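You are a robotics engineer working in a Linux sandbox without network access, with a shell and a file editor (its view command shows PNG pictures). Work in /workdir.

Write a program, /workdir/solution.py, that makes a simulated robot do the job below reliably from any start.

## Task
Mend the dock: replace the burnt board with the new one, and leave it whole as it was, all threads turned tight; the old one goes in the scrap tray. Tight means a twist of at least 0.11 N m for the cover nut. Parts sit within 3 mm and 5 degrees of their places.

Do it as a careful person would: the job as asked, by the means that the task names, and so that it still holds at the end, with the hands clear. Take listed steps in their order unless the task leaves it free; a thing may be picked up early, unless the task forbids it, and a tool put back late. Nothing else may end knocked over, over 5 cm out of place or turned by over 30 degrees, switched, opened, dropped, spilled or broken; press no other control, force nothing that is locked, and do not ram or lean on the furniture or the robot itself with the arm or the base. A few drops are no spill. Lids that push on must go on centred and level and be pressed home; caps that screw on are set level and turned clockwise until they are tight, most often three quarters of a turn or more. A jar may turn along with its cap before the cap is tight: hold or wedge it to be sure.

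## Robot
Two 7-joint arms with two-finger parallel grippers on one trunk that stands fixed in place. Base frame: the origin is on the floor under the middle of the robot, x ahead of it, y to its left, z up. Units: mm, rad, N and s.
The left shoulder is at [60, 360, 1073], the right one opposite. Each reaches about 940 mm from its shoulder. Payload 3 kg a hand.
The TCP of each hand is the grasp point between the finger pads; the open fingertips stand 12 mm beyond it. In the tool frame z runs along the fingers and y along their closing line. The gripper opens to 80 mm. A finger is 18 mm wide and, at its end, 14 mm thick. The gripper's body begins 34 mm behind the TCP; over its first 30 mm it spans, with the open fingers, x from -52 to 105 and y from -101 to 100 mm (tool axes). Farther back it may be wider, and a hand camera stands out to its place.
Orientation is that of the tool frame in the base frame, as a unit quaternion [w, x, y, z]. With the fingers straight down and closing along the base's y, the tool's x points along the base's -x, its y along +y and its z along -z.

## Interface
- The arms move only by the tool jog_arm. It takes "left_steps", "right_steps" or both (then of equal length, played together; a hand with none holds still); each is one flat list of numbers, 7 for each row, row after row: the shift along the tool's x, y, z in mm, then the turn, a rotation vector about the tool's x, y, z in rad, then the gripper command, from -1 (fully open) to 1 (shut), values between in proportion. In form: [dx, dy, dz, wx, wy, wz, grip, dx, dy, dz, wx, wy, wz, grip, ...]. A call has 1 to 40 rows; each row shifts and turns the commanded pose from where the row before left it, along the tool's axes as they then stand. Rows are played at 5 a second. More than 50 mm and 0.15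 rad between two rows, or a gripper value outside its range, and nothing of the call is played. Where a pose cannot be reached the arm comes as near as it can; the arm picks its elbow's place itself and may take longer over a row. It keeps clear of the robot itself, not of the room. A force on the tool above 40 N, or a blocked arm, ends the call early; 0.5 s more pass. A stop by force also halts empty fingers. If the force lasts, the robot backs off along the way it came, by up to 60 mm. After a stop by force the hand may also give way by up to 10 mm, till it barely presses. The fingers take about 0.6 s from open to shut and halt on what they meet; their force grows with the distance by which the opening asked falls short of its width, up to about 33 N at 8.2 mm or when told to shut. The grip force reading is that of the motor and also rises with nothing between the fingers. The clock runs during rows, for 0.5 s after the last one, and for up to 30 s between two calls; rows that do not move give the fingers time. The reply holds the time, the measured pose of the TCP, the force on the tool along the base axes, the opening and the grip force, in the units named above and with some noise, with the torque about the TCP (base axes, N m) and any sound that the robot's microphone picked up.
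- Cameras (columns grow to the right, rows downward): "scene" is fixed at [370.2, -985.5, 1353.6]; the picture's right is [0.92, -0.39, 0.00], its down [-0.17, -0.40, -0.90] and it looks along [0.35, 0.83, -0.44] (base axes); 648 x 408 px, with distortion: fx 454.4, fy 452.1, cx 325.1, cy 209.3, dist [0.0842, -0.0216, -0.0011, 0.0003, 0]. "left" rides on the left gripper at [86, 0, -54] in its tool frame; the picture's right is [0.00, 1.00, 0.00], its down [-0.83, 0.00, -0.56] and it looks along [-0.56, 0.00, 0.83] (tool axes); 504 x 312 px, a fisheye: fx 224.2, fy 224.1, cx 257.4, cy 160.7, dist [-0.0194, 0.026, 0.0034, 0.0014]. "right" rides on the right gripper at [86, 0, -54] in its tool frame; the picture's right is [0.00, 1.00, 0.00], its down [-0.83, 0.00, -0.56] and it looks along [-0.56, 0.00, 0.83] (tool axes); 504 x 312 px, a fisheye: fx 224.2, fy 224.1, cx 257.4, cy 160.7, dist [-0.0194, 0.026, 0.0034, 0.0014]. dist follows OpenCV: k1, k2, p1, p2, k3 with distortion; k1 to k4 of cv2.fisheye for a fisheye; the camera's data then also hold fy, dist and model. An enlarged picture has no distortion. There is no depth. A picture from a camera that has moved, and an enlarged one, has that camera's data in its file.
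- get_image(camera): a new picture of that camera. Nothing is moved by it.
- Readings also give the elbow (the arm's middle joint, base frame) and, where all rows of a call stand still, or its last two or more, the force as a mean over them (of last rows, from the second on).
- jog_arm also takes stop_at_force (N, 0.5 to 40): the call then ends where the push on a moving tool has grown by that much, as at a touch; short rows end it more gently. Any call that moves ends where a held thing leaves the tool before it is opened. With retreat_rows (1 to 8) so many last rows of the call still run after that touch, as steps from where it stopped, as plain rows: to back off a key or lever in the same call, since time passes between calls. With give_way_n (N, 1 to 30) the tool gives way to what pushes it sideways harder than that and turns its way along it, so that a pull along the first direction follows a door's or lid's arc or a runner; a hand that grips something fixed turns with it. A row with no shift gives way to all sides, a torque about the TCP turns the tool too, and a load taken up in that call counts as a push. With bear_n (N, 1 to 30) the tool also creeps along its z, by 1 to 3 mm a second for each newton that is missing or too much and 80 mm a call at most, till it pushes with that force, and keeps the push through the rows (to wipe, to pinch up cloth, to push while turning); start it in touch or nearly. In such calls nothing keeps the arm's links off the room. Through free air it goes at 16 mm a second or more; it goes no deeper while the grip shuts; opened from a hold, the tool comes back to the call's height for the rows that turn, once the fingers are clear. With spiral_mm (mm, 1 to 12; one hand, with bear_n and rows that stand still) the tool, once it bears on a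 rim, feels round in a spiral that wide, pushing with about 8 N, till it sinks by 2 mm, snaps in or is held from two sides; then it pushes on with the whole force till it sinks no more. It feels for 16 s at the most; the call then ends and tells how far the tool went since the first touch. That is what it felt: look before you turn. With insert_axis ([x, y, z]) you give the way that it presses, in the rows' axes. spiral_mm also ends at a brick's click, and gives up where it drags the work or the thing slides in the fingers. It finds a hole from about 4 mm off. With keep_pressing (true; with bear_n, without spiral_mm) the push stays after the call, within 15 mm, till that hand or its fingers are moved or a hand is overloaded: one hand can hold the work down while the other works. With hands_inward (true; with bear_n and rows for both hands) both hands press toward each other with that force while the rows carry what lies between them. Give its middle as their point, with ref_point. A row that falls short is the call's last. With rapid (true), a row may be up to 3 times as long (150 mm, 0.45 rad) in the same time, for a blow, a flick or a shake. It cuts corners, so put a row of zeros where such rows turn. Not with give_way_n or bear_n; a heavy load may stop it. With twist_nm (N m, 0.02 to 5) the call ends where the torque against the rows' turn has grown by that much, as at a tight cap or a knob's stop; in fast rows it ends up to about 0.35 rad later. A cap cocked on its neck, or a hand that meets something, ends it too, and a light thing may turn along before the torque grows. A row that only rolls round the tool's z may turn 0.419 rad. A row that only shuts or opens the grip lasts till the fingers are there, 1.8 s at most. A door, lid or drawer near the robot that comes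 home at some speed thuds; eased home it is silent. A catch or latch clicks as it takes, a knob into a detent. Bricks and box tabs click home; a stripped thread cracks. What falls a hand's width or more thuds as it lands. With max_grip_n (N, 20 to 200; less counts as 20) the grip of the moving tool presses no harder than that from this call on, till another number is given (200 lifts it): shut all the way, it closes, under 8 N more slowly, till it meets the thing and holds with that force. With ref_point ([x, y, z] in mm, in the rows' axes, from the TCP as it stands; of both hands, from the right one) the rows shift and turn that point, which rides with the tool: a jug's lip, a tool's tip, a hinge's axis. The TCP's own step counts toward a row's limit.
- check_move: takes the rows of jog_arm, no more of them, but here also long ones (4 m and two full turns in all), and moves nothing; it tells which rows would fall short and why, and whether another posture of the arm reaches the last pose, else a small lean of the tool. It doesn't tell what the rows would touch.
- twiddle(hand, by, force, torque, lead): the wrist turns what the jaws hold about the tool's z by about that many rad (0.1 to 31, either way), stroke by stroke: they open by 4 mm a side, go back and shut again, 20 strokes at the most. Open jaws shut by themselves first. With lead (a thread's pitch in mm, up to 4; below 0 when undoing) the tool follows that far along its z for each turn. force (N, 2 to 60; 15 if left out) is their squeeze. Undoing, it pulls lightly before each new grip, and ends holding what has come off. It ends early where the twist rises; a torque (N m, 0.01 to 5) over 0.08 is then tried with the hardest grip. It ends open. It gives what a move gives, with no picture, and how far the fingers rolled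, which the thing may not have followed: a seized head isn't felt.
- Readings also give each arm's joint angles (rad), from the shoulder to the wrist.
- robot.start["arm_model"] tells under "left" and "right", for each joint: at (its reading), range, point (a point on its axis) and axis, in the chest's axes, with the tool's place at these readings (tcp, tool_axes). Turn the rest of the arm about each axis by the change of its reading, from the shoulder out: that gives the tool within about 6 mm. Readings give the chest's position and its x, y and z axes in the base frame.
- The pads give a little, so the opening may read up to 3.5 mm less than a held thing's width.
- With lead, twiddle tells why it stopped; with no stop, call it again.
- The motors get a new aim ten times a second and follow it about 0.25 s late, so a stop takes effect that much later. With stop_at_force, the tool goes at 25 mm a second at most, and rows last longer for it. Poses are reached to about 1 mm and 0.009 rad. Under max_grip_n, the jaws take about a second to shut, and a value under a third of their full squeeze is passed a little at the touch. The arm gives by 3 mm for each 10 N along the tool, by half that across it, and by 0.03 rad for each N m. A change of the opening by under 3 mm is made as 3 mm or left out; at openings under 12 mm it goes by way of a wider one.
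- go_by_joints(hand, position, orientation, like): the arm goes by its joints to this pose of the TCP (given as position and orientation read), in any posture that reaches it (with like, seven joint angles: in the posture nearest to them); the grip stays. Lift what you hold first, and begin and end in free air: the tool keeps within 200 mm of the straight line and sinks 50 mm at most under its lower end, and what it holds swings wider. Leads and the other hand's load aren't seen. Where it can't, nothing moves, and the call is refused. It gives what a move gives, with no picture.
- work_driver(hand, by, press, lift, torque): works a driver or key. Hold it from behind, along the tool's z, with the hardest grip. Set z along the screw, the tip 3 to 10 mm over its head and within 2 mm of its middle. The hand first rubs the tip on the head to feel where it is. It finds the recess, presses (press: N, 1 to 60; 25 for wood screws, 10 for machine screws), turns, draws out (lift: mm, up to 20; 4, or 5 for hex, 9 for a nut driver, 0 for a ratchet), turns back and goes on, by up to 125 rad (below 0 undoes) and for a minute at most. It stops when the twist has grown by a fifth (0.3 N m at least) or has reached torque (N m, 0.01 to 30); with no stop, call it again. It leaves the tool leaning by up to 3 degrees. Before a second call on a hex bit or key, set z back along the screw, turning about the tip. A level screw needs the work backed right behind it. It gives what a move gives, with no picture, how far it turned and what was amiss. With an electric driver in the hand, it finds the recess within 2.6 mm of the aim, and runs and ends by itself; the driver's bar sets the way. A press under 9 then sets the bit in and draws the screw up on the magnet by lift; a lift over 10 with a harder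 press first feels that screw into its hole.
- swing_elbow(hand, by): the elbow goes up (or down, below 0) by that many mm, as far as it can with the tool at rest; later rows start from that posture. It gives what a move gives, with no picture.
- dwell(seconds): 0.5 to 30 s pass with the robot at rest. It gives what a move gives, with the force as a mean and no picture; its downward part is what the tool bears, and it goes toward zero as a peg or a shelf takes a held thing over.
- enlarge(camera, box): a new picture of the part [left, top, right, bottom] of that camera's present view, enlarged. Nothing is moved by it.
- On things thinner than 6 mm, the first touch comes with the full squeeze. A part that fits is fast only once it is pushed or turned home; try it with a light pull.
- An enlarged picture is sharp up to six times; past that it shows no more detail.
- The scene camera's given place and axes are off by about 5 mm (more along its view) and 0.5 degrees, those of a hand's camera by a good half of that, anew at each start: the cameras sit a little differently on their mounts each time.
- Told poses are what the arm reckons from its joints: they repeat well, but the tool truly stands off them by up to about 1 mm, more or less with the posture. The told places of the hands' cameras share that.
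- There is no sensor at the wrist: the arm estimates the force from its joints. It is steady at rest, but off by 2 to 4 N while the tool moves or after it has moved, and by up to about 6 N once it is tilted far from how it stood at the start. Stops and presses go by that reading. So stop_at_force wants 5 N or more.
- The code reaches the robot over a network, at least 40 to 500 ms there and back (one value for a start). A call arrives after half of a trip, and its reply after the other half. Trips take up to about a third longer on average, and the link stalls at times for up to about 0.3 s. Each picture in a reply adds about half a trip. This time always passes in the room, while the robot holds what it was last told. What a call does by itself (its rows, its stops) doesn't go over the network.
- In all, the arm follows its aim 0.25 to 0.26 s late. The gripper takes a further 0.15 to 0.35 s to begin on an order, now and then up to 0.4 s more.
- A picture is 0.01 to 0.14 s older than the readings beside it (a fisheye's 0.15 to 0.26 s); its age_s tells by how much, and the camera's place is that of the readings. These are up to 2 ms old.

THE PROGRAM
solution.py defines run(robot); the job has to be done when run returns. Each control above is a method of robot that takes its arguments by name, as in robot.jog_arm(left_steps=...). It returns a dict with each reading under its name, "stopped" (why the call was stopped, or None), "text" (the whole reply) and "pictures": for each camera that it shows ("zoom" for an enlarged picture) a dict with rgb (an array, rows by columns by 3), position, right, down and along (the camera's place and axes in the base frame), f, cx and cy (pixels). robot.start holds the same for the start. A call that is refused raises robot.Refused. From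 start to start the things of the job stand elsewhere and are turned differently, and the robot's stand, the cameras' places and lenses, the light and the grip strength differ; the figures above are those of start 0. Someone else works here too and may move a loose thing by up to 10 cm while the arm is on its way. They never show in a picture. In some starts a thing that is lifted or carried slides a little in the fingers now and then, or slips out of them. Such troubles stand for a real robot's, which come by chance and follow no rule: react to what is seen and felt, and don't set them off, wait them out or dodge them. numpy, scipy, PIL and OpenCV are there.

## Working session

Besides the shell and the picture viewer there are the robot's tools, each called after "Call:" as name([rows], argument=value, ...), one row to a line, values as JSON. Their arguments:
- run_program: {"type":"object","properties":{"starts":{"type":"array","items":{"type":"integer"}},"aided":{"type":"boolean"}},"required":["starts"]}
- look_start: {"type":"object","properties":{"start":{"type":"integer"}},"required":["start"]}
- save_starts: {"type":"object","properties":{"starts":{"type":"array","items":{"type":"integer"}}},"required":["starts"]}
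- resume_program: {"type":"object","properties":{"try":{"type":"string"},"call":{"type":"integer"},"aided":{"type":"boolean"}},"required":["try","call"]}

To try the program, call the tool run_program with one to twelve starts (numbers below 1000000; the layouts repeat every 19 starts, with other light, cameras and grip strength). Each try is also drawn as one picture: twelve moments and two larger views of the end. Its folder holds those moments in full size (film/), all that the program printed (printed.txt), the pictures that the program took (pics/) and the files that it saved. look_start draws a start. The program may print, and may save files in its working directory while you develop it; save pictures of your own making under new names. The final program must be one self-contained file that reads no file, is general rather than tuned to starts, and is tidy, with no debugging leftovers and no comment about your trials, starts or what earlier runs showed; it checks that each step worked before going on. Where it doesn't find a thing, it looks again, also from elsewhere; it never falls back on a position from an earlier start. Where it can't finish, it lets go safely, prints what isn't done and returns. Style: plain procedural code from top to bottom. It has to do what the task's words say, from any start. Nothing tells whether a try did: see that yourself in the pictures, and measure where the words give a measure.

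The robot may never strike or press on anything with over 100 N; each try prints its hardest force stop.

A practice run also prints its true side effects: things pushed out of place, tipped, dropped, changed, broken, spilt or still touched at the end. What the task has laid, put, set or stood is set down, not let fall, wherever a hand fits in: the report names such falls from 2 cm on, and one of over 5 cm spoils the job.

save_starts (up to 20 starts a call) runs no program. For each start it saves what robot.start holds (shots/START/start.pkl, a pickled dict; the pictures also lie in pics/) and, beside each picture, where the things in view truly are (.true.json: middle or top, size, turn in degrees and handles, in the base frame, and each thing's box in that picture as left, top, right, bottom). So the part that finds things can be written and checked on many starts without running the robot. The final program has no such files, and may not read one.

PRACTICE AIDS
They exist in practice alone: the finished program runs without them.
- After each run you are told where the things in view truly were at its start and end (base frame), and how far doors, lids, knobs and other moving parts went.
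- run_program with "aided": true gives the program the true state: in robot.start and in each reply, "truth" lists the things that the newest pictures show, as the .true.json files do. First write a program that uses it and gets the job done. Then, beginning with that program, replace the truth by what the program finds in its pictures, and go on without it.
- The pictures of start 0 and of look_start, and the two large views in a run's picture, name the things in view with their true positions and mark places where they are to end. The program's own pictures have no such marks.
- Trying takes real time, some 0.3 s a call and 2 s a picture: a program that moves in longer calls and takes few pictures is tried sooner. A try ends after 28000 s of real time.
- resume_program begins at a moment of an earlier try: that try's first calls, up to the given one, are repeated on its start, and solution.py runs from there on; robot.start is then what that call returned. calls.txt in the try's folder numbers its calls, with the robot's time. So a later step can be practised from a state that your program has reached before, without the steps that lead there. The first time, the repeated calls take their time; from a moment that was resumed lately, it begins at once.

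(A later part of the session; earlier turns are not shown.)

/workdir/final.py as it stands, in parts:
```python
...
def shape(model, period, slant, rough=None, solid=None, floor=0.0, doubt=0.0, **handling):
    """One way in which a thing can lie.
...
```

```bash
cd /workdir; cat dev/proof.py; python3 dev/proof.py /tmp/proof051.png $(cd runs; ls -d 051_*); ls runs/051_start152; python3 -c "
from PIL import Image; print(Image.open('/tmp/proof051.png').size)"
```

```text
import cv2,glob,numpy as np,sys,json
def tile(f,t):
    im=cv2.imread(f);s=min(320/im.shape[1],240/im.shape[0]);im=cv2.resize(im,None,fx=s,fy=s,interpolation=cv2.INTER_AREA)
    o=np.zeros((240,320,3),np.uint8);o[:im.shape[0],:im.shape[1]]=im[:240,:320];cv2.putText(o,t+' '+f.split('/')[-1][:3],(4,232),0,0.55,(0,255,255),2);return o
rows=[]
for run in sys.argv[2:]:
    fs=sorted(glob.glob(f'runs/{run}/pics/*zoom*.png'))
    yel=[];grid=[]
    for f in fs:
        im=cv2.imread(f).astype(np.float32)+4;b,g,r=im.transpose(2,0,1)
        y=((np.log(g/b)>0.8)&(np.log(g/r)>-0.6)&(np.log(g/r)<0.05)&(r>60)).astype(np.uint8)
        n,_,st,_=cv2.connectedComponentsWithStats(y)
        yel.append(st[1:,4].max()/y.size if n>1 else 0)
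        lv=np.log(cv2.GaussianBlur(im.max(axis=2),(0,0),0.8)+8);gr=cv2.morphologyEx(lv,cv2.MORPH_CLOSE,np.ones((21,21),np.uint8))
        p=cv2.SimpleBlobDetector_Params();p.minArea,p.minDistBetweenBlobs,p.minConvexity=5,4,0.85
        ok,c=cv2.findCirclesGrid(np.uint8(255*np.exp(lv-gr)),(7,5),blobDetector=cv2.SimpleBlobDetector_create(p))
        grid.append(np.ptp(c.reshape(-1,2),axis=0).max()/im.shape[1] if ok else 0)
    yel=np.array(yel);grid=np.array(grid)
    kb=np.flatnonzero(yel>0.012)[-1];ks=np.flatnonzero(grid>0.3)[-1]
    rows.append(np.hstack([tile(fs[kb],run[-2:]+' board'),tile(fs[ks],run[-2:]+' shield'),tile(fs[-1],run[-2:]+' tray')]))
h=len(rows)//2
cv2.imwrite(sys.argv[1],np.hstack([np.vstack(rows[:h]),np.vstack(rows[h:])]))
calls.txt
film
film.png
pics
printed.txt
solution.py
(1920, 1440)
```

View /tmp/proof051.png

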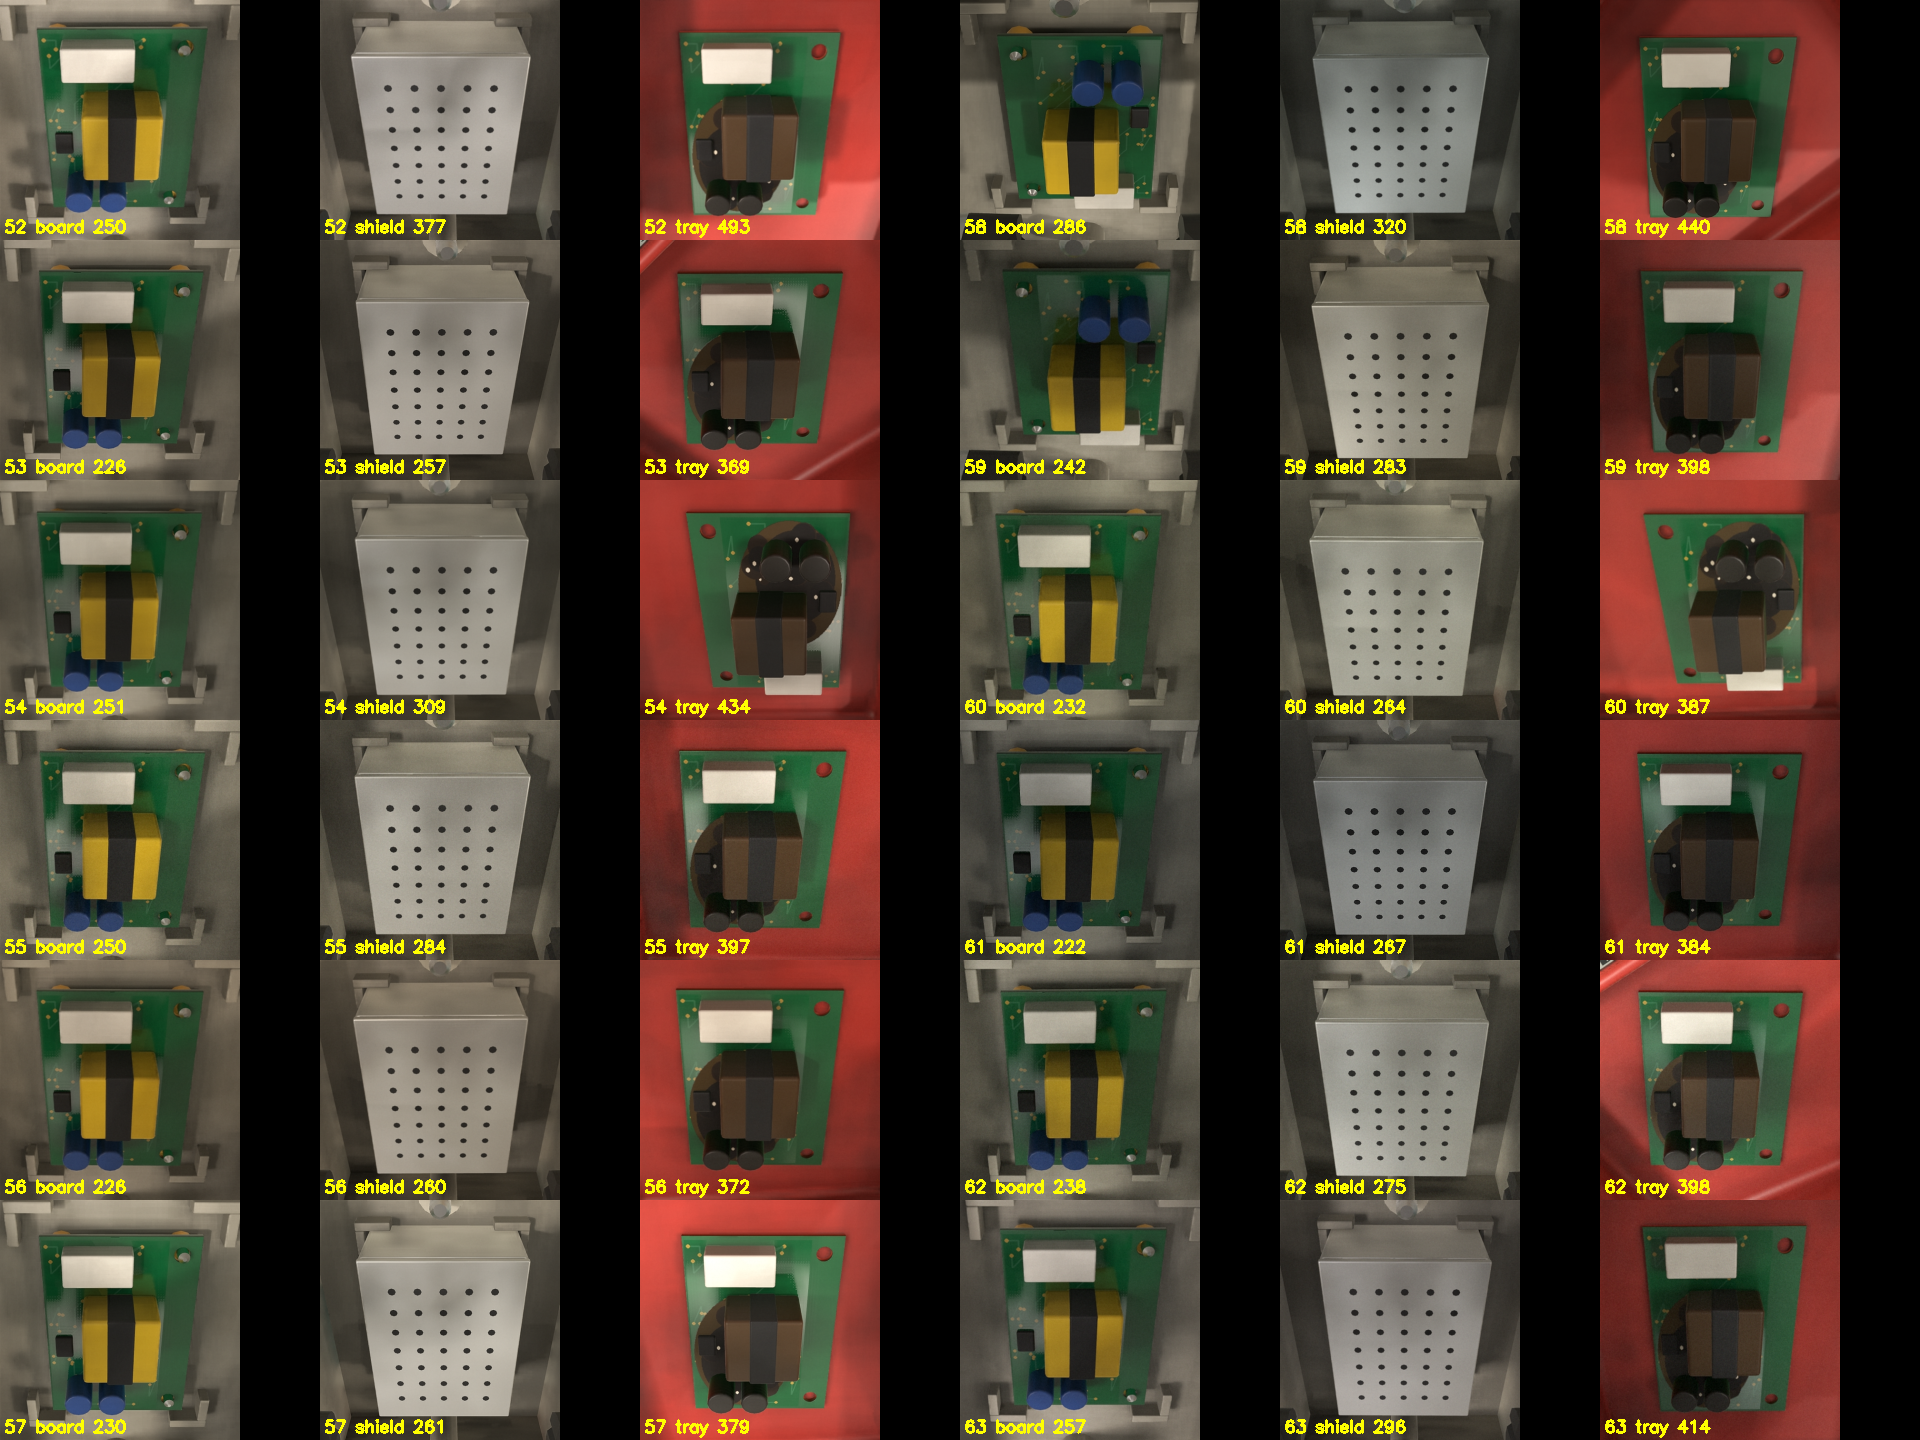

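View /workdir/runs/051_start152/film.png

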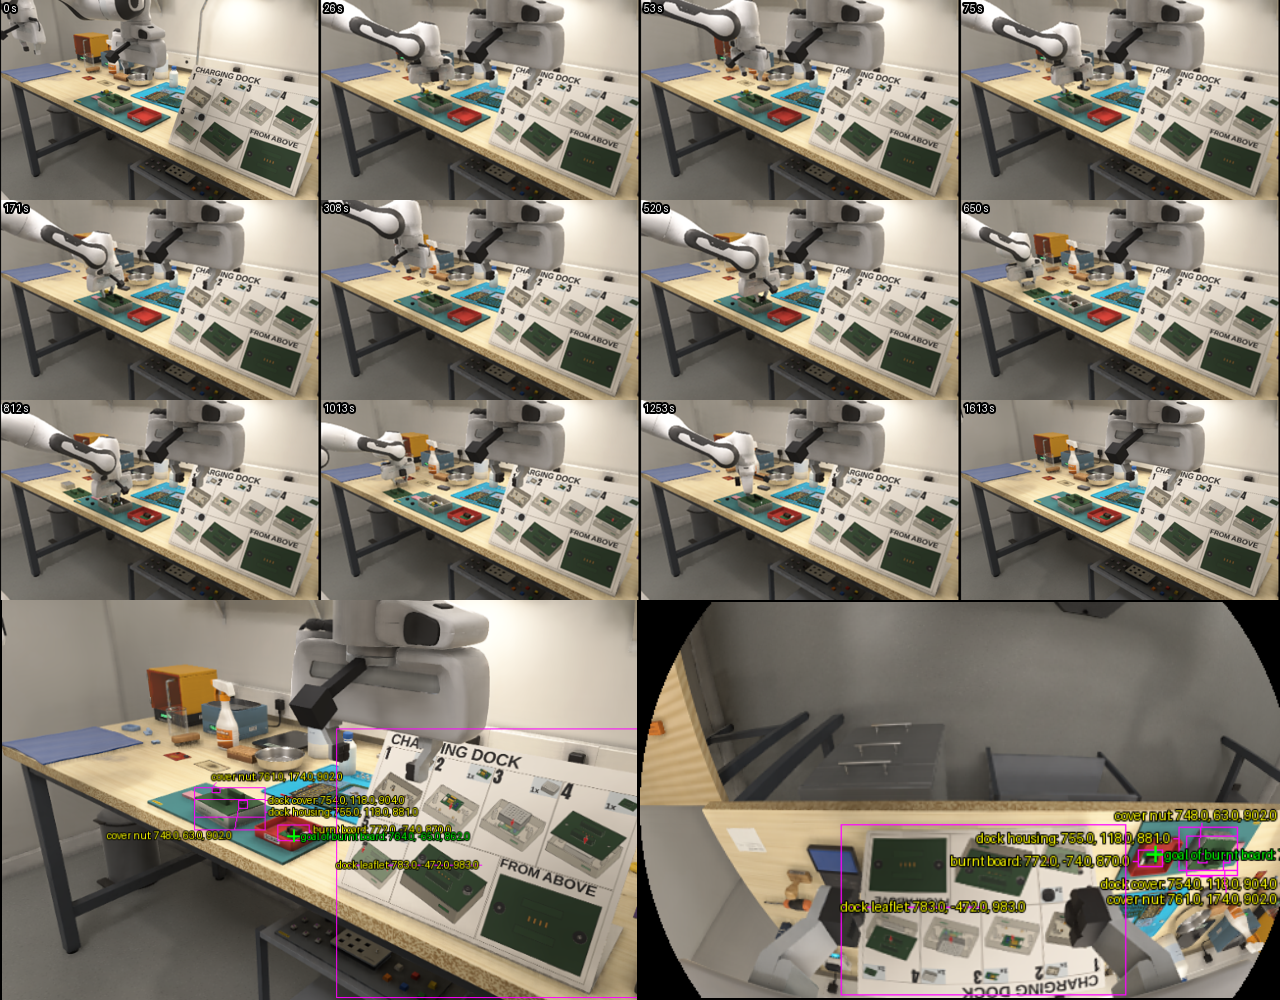

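```bash
cd /workdir; grep -n twiddle runs/051_start152/calls.txt | cut -c1-400 | head -20; cat dev/calls.py; cat dev/lg.sh
```

```text
49:49 170.9 s twiddle
50:50 244.6 s twiddle
51:51 275.6 s twiddle
81:81 414.5 s twiddle
82:82 489.0 s twiddle
83:83 520.0 s twiddle
392:392 1252.5 s twiddle
394:394 1314.5 s twiddle
396:396 1349.8 s twiddle
430:430 1478.1 s twiddle
432:432 1539.8 s twiddle
434:434 1567.4 s twiddle
# calls.py RUN a b : calls with their pictures and the camera's place
import glob,sys,json,numpy as np
run=sys.argv[1];a,b=int(sys.argv[2]),int(sys.argv[3])
L=[l.split() for l in open(f'runs/{run}/calls.txt')]
P=sorted(glob.glob(f'runs/{run}/pics/*.png'))[3:];k=0;out=[]
for l in L:
    s=f'{l[0]}:{l[1]}:{l[3][:3]}'
    if l[3] in('get_image','enlarge'):
        f=P[k];k+=1;s+='[%s %s]'%(f.split('/')[-1][:-4],' '.join('%d'%v for v in json.load(open(f[:-4]+'.json'))['position']))
    if a<=int(l[0])<=b: out.append(s)
print(' '.join(out))
#!/bin/bash
# lg.sh RUN [from_time] [to_time]
awk -v a=${2:-0} -v b=${3:-99999} '{t=$1+0; if (t>0) last=t; if (last>=a && last<=b) print}' runs/$1/log.txt | sed -e 's/stopped in row [0-9]* ([a-z]* hand): the force on the tool changed by as much as was asked; the commanded pose now lies on the row.s line, as far along as the tool got \[\]/touch/' -e 's/stopped in row [0-9]* ([a-z]* hand): //' -e 's/; the commanded pose is now the measured one \[\]//' | cut -c1-170
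```

```bash
cd /workdir; python3 dev/calls.py 051_start152 225 365; python3 - <<'EOF'
import cv2,glob,numpy as np
fs=[f for f in sorted(glob.glob('runs/051_start152/pics/*.png')) if 250<=int(f.split('/')[-1][:3])<=380]
print(len(fs))
T=[]
for f in fs:
    im=cv2.imread(f);s=min(270/im.shape[1],230/im.shape[0]);im=cv2.resize(im,None,fx=s,fy=s,interpolation=cv2.INTER_AREA)
    o=np.zeros((230,270,3),np.uint8);o[:im.shape[0],:im.shape[1]]=im[:230,:270];cv2.putText(o,f.split('/')[-1][:3],(4,222),0,0.6,(0,255,255),2);T.append(o)
while len(T)%7:T.append(T[0]*0)
cv2.imwrite('/tmp/s152.png',np.vstack([np.hstack(T[i:i+7]) for i in range(0,len(T),7)]))
EOF
```

```text
225:842.5:jog 226:847.0:jog 227:847.2:get[259_left 622 555 1104] 228:848.0:enl[260_zoom 622 555 1104] 229:852.2:enl[261_zoom 622 555 1104] 230:857.1:jog 231:857.3:enl[264_zoom 848 619 977] 232:863.8:jog 233:864.0:enl[266_zoom 763 203 1003] 234:866.2:jog 235:866.4:enl[268_zoom 764 204 1003] 236:868.5:jog 237:868.7:enl[270_zoom 764 204 1003] 238:875.1:jog 239:875.3:enl[272_zoom 843 618 976] 240:877.0:jog 241:879.3:jog 242:881.2:jog 243:883.5:jog 244:885.8:jog 245:886.0:enl[278_zoom 868 627 929] 246:888.2:jog 247:890.3:jog 248:899.0:jog 249:900.9:jog 250:901.1:enl[283_zoom 764 203 980] 251:910.5:jog 252:912.2:jog 253:914.2:jog 254:916.4:jog 255:917.9:jog 256:919.2:jog 257:921.3:jog 258:927.4:jog 259:927.6:enl[293_zoom 765 203 1004] 260:929.7:jog 261:929.9:enl[295_zoom 765 203 1004] 262:932.1:jog 263:932.3:enl[297_zoom 765 203 1003] 264:938.6:jog 265:938.8:enl[299_zoom 844 618 974] 266:941.4:jog 267:943.1:jog 268:945.4:jog 269:947.7:jog 270:947.9:enl[304_zoom 846 620 930] 271:950.1:jog 272:952.2:jog 273:960.9:jog 274:962.8:jog 275:963.0:enl[310_zoom 764 202 979] 276:963.6:enl[311_zoom 764 202 979] 277:965.3:jog 278:967.6:jog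 279:969.8:jog 280:969.9:enl[315_zoom 763 202 957] 281:971.8:jog 282:973.3:jog 283:975.8:jog 284:977.9:jog 285:980.0:jog 286:981.7:jog 287:981.9:enl[322_zoom 762 202 956] 288:984.0:jog 289:985.5:jog 290:987.0:jog 291:988.5:jog 292:990.8:jog 293:993.1:jog 294:995.2:jog 295:996.9:jog 296:997.1:enl[331_zoom 759 198 963] 297:1006.2:jog 298:1008.1:jog 299:1010.4:jog 300:1013.2:jog 301:1014.7:jog 302:1016.3:jog 303:1018.2:jog 304:1024.3:jog 305:1024.5:enl[341_zoom 764 203 1003] 306:1026.7:jog 307:1026.9:enl[343_zoom 764 203 1003] 308:1029.0:jog 309:1029.2:enl[345_zoom 765 203 1003] 310:1035.5:jog 311:1035.7:enl[347_zoom 841 620 975] 312:1038.3:jog 313:1040.0:jog 314:1042.3:jog 315:1044.6:jog 316:1044.8:enl[352_zoom 847 621 930] 317:1047.0:jog 318:1049.1:jog 319:1058.1:jog 320:1060.0:jog 321:1060.2:enl[357_zoom 763 204 980] 322:1060.8:enl[358_zoom 763 204 980] 323:1062.5:jog 324:1064.8:jog 325:1066.9:jog 326:1067.1:enl[363_zoom 762 204 955] 327:1069.0:jog 328:1071.2:jog 329:1073.0:jog 330:1074.8:jog 331:1075.0:enl[368_zoom 763 203 956] 332:1077.0:jog 333:1079.9:jog 334:1081.4:jog 335:1082.7:jog 336:1084.6:jog 337:1086.7:jog 338:1086.9:enl[375_zoom 764 203 1002] 339:1089.0:jog 340:1089.2:enl[377_zoom 764 204 988] 341:1091.6:jog 342:1091.8:enl[379_zoom 765 204 1003] 343:1093.9:jog 344:1094.1:enl[381_zoom 764 202 1003] 345:1099.2:jog 346:1099.4:enl[383_zoom 764 516 970] 347:1100.9:jog 348:1103.0:jog 349:1105.1:jog 350:1107.2:jog 351:1109.5:jog 352:1109.7:enl[389_zoom 765 516 924] 353:1111.7:jog 354:1114.2:jog 355:1122.0:jog 356:1122.2:enl[393_zoom 762 186 990] 357:1122.5:enl[394_zoom 762 186 990] 358:1124.9:jog 359:1126.6:jog 360:1128.1:jog 361:1129.6:jog 362:1131.1:jog 363:1134.6:jog 364:1136.1:jog 365:1137.6:jog
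36
```

View /tmp/s152.png

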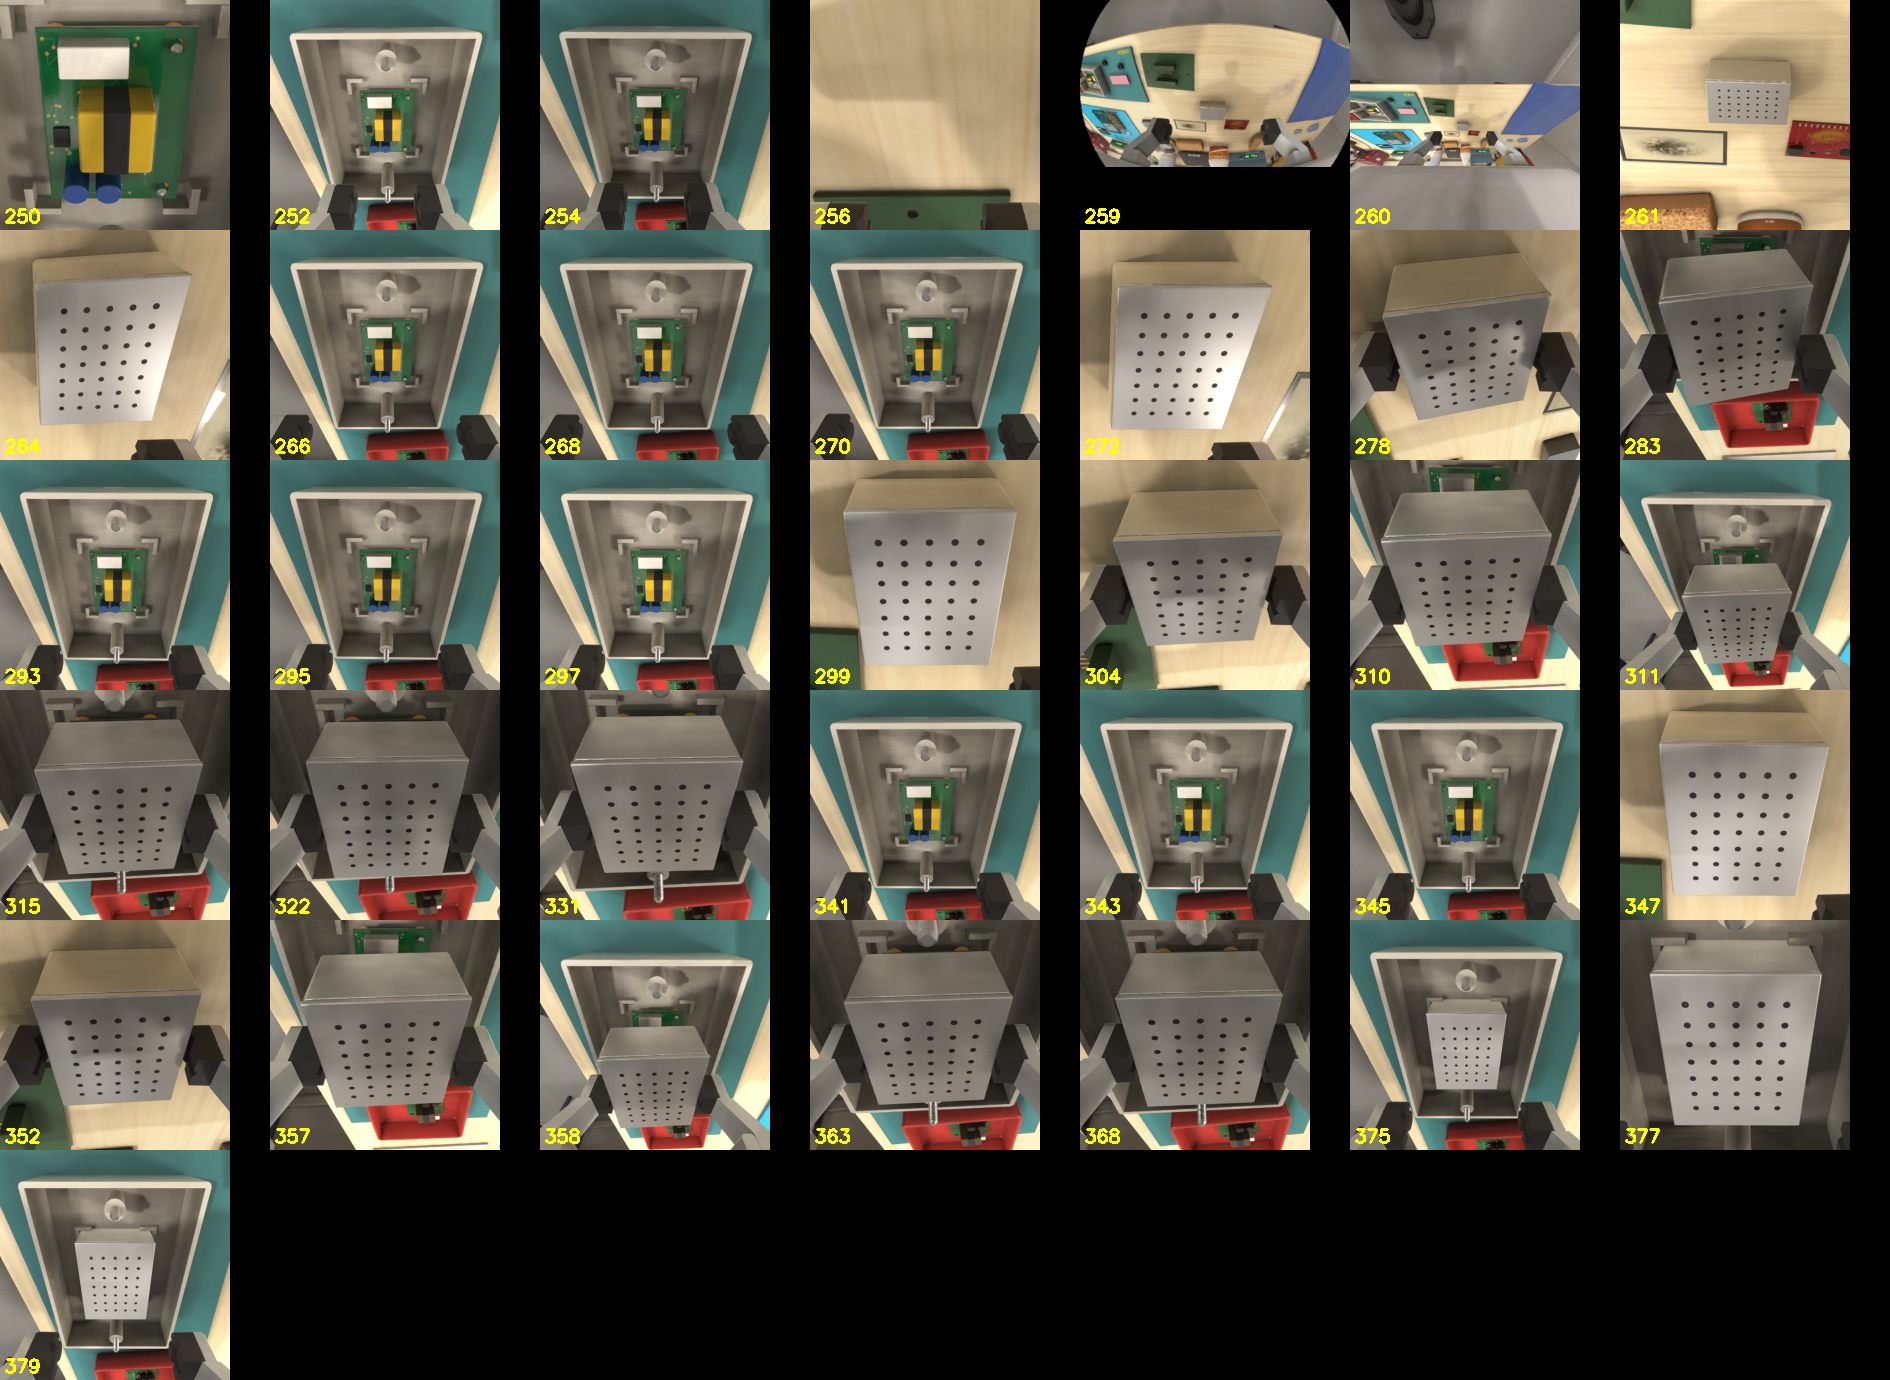

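```bash
cd /workdir; cat dev/dbg.py; grep -h -i "close_on\|grasp" runs/047_start145/log.txt | head -20
```

```text
# ---- development logging
import time as _t, sys as _sys, traceback as _tb
np.set_printoptions(precision=2,suppress=True,linewidth=200)
def _show(p): return 'None' if p is None else '%.1f %.1f %.1f y%.1f t%.1f'%(*p[:3,3],yaw_of(p),tilt_of(p))
def _mname(model):
    if model is STUD: return 'stud'
    for k,t in SHAPES.items():
        for i,sh in enumerate(t):
            if sh['model'] is model: return k+('#%d'%i if i else '')
    return '..'
def _fmt(a):
    if isinstance(a,np.ndarray): return '['+_show(a)+']' if a.shape==(4,4) else str(a) if a.size<7 else '..'
    if isinstance(a,dict):
        if 'hand' in a: return '{%s turn%s op%s odd%s tilt%.0f}'%(a['hand'],a.get('turn'),a['opening'],a.get('odd'),tilt_of(a['pose']) if 'pose' in a else 0)
        if 'model' in a: return _mname(a['model'])
        return 'v%s'%a.get('n','')
    if isinstance(a,list) and a and isinstance(a[0],dict) and 'hand' in a[0]: return '%d ways'%len(a)
    if isinstance(a,list): return _mname(a) if not(a and isinstance(a[0],dict) and 'told' in a[0]) else 'v'+'+'.join(str(v['n']) for v in a)
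    if isinstance(a,tuple): return '('+', '.join(_fmt(x) for x in a)+')'
    if isinstance(a,float): return '%.2f'%a
    if callable(a): return ''
    return str(a)
_depth=[0];_n=[0];_quiet=[0]
def _log(*a): print('%6.1f'%state['readings']['clock'],' '*_depth[0]+' '.join(str(x) for x in a))
def _wrap(name,enter=False):
    f=globals()[name]
    def g(*a,**k):
        if enter: _log('>',name,*[_fmt(x) for x in a],'c%d'%_n[0],'q3=%.2f'%state['readings'][state['working']+'_joint angles'][2])
        _depth[0]+=1;_quiet[0]+=name=='identify'
        try: r=f(*a,**k)
        finally: _depth[0]-=1;_quiet[0]-=name=='identify'
        if not enter or r is not None: _log(name,*([] if enter else [_fmt(x) for x in a]),'->',_fmt(r))
        return r
    g.__name__=name;globals()[name]=g
_call=call
def call(control,**k):
    r=_call(control,**k);_n[0]+=1
    for x in r:
        if 'sound' in x or 'heard' in x: _log('SOUND',x,r[x])
    if control=='twiddle': _log('twiddle',k['by'],r['stopped'],r.get('fingers rolled'),_show(hand_pose(k['hand'])),jaw_width(k['hand']))
    elif r.get('stopped') or any('reach' in x for x in r):
        h=state['working'];s=r['stopped'] or ''
        _log('  stop:','touch' if 'as much as was asked' in s else s.split('): ')[-1][:60],[x for x in r if 'reach' in x] or '',_show(hand_pose(h)),jaw_width(h),'F',r.get(h+'_force'))
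    return r
_look=look;_meta=[]
def look(hand,corners=None):
    v=_look(hand,corners);v['n']=len(_meta);o=hands[hand]
    _meta.append(dict(n=v['n'],hand=hand,pose=hand_pose(hand),width=jaw_width(hand),mount=o['mount'],cast=o['cast'],told=v['told'],load=o['load'],hold=o.get('hold'),clock=state['readings']['clock'],fits=[],
        lshape=[s is shapes[o['load']] for s in SHAPES[o['load']]].index(True) if o['load'] else 0,places=dict(places),shapes={k:[s is x for s in SHAPES[k]].index(True) for k,x in shapes.items()}))
    return v
_ff=fit_from
def fit_from(views,model,guess,spread,prior=None,prior_spread=None):
    r=_ff(views,model,guess,spread,prior,prior_spread);nm=_mname(model)
    for v in views: _meta[v['n']]['fits'].append(dict(name=nm,guess=guess,pose=r[0],score=r[1],spread=spread,prior=prior,prior_spread=prior_spread,views=[w['n'] for w in views]))
    if not _quiet[0]: _log('  fit',_fmt(views),nm,_show(r[0]),'s%.2f'%r[1])
    return r
_mh=measure_hold
def measure_hold(hand):
    b=hands[hand]['hold']
    try: _mh(hand)
    finally: _log('hold',_show(inverse(hands[hand]['hold'])),'change',offset_between(b,hands[hand]['hold']))
_al=align
def align(hand,goal,tolerance=0.4):
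    n=_n[0];_al(hand,goal,tolerance);_log('align',_n[0]-n,offset_between(goal,hand_pose(hand))[:3])
_is=is_seated
def is_seated(name,slack=1.0):
    r=_is(name,slack)
    if slack<2: _log('SEATED',name,r,offset_between(seat_of(name),places[name]))
    return r
for _k in 'unscrew set_aside scrap fit screw_on close_on set_down lay_in_tray fit_in_dock push_home calibrate feel_height search find_dock park move_to_spot turn_over make_room clear_ground nudge turn_tight unwind'.split(): _wrap(_k,True)
_ls=leave_stud
def leave_stud(hand):
    def r(): return '%.0f/%.0f q3 %.2f'%(wrap(yaw_of(hand_pose(hand))-middle_yaw(hand,hand_pose(hand))),SIDES[hand]*(np.degrees(state['readings'][hand+'_joint angles'][6])+45),state['readings'][hand+'_joint angles'][2])
    a=r();_ls(hand);_log('leave_stud',hand,a,'->',r(),_show(hand_pose(hand)),jaw_width(hand))
for _k in 'lower plan_nudge choose_spot solve_mount raise_camera identify close_range_bias'.split(): _wrap(_k)
_run=run
def run(robot):
    import pickle,io,contextlib
    t=_t.time();buf=open('log.txt','w',buffering=1)
    with contextlib.redirect_stdout(buf):
        try: _run(robot)
        except BaseException: print(_tb.format_exc())
    buf.close();pickle.dump(_meta,open('meta.pkl','wb'))
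    L=open('log.txt').read().split('\n')
    print('\n'.join(l for l in L if l and not l[:6].replace('.','').strip().isdigit())[-1200:]);print('real',round(_t.time()-t))
 538.3   > close_on cover {left turn0 op70 odd0.0 tilt0} [711.6 522.3 850.3 y-84.0 t0.0] False c99 q3=0.21
 591.9   > close_on shield {left turn0 op58 odd0.0 tilt0} [603.2 481.0 850.7 y-84.2 t0.0] False c123 q3=0.18
 638.2   > close_on shield {left turn0 op58 odd0.0 tilt0} [609.5 480.8 850.7 y-84.1 t0.0] False c148 q3=0.16
 697.1  > close_on burnt board {left turn0 op31 odd0.0 tilt0} [813.5 475.0 850.8 y-0.0 t0.0] False c177 q3=0.07
 762.2  > close_on new board {left turn0 op31 odd0.75 tilt4} [707.8 285.6 858.2 y164.7 t0.0] True c213 q3=0.42
 800.4   > close_on new board {left turn180 op31 odd5.75 tilt4} [645.7 342.6 858.8 y-180.0 t0.0] False c232 q3=-0.15
 836.1  > close_on new board {left turn0 op31 odd0.0 tilt0} [645.0 342.6 858.7 y-180.0 t0.0] True c251 q3=0.27
 881.5  > close_on shield {left turn0 op58 odd0.0 tilt0} [611.0 480.7 850.1 y-84.4 t0.0] True c280 q3=-0.12
 932.1  > close_on cover {left turn0 op70 odd0.0 tilt0} [712.2 522.0 850.2 y-84.0 t0.0] True c310 q3=-0.10
 987.1  > close_on left nut {left turn0.0 op30 odd0.0 tilt0} [754.5 318.0 858.8 y0.2 t0.0] True c340 q3=-0.29
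1221.0  > close_on right nut {left turn0.0 op30 odd0.0 tilt0} [622.3 78.2 858.5 y-0.1 t0.0] True c377 q3=0.08
```

```bash
cd /workdir; for f in runs/0[34]*/log.txt runs/050*/log.txt; do grep -E "close_on (shield|cover|new board|left nut|right nut) .* True|^Setback|SEATED" $f | awk -v f=$(basename $(dirname $f)) '/close_on/ { if (p) print f, p, "=>", nxt; p=""; nxt=""; if ($0 !~ /tilt0/) {p=$0; sub(/ +> close_on/,"",p); sub(/\[.*/,"",p)}; next } { if (p && length(nxt)<70) nxt=nxt " | " substr($0,1,50) } END { if (p) print f,p,"=>",nxt }'; done | cut -c1-200; ls runs/0[34]*/log.txt | wc -l
```

```text
036_start68  985.4 new board {left turn0 op31 odd0.0 tilt15}  =>  | Setback: the fingers did not close on the new boar
036_start68 1032.8 new board {left turn0 op31 odd0.0 tilt15}  =>  | 1071.2  SEATED new board True [-0.61  0.26 -0.44  
037_start67  932.5 new board {left turn0 op31 odd0.0 tilt8}  =>  | Setback: the fingers did not close on the new boar
037_start67  983.4 new board {left turn0 op31 odd0.0 tilt8}  =>  | 1022.4  SEATED new board True [ 0.49  0.45 -0.35  
038_start75  793.7 new board {left turn0 op31 odd0.0 tilt10}  =>  |  840.2  SEATED new board True [-0.09  0.42 -0.05  
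038_start77 1129.0 cover {left turn0 op70 odd0.0 tilt4}  =>  | 1164.3  SEATED cover True [ 1.05  0.3  -0.5   0.02
045_start100  706.5 new board {left turn0 op31 odd0.0 tilt11}  =>  |  743.9  SEATED new board True [-0.44 -0.44  0.    
046_start135  791.2 shield {left turn0 op58 odd0.0 tilt11}  =>  |  834.7  SEATED shield True [ 0.49 -0.32 -0.04 -0.0
046_start135  844.2 cover {left turn0 op70 odd0.0 tilt4}  =>  |  883.7  SEATED cover True [ 0.22  0.59 -0.35 -0.01
046_start137  688.5 new board {left turn0 op31 odd0.0 tilt3}  =>  |  723.7  SEATED new board True [-0.01 -0.06 -0.22  
046_start138  722.3 new board {left turn0 op31 odd0.0 tilt11}  =>  |  763.8  SEATED new board True [-0.54  0.52 -0.44  
046_start139  767.8 new board {right turn180 op31 odd2.5 tilt3}  =>  |  804.8  SEATED new board True [ 0.28  0.07 -0.32  
046_start141  689.2 new board {left turn0 op31 odd0.0 tilt4}  =>  |  731.6  SEATED new board True [-0.49  0.22 -0.02  
046_start143  695.0 new board {left turn0 op31 odd0.0 tilt8}  =>  |  733.9  SEATED new board True [ 0.04 -0.08 -0.28  
046_start144  826.7 new board {left turn0 op31 odd0.0 tilt9}  =>  |  873.1  SEATED new board True [-0.35  0.18 -0.54  
047_start145  762.2 new board {left turn0 op31 odd0.75 tilt4}  =>  | Setback: the fingers met something on their way do
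047_start147  726.0 new board {left turn0 op31 odd0.0 tilt7}  =>  |  765.5  SEATED new board True [-0.02  0.44 -0.33  
047_start148  952.2 cover {right turn180 op70 odd0.0 tilt8}  =>  |  988.3  SEATED cover True [ 0.03 -0.18 -0.58 -0.03
047_start150  711.9 new board {left turn0 op31 odd0.0 tilt8}  =>  |  749.1  SEATED new board True [ 0.28 -0.09 -0.41 -
047_start151  706.4 new board {left turn0 op31 odd0.0 tilt10}  =>  |  747.6  SEATED new board True [ 0.12  0.11 -0.4   
047_start31337  838.0 new board {right turn180 op31 odd2.5 tilt3}  =>  |  877.0  SEATED new board True [-0.28  0.31  0.25  
047_start424242  749.5 new board {left turn0 op31 odd0.0 tilt8}  =>  |  794.1  SEATED new board True [ 0.4   0.44 -0.45  
047_start60606 1045.0 cover {right turn180 op70 odd0.0 tilt8}  =>  | 1081.9  SEATED cover True [ 0.72 -0.06 -0.72 -0.1 
047_start871203 1059.2 cover {right turn180 op70 odd0.0 tilt7}  =>  | 1093.7  SEATED cover True [ 0.12  0.29 -0.69 -0.09
048_start24  909.3 new board {left turn0 op31 odd0.0 tilt11}  =>  |  950.9  SEATED new board True [-0.01  0.36 -0.13  
049_start148 1065.1 cover {right turn180 op70 odd0.0 tilt8}  =>  | 1100.9  SEATED cover True [-0.68  0.42 -0.75 -0.03
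049_start15 1124.8 cover {right turn180 op70 odd0.0 tilt8}  =>  | 1161.8  SEATED cover True [-0.56 -0.23 -0.38 -0.07
049_start60606 1036.6 cover {right turn180 op70 odd0.0 tilt8}  =>  | 1073.1  SEATED cover True [-0.33 -0.75 -0.53 -0.02
050_start24  812.3 new board {left turn0 op31 odd0.0 tilt11}  =>  |  858.3  SEATED new board True [ 0.06  0.04  0.2   
050_start34 1176.1 cover {right turn180 op70 odd0.0 tilt8}  =>  | 1212.1  SEATED cover True [-0.35 -0.02 -1.04 -0.22
47
```

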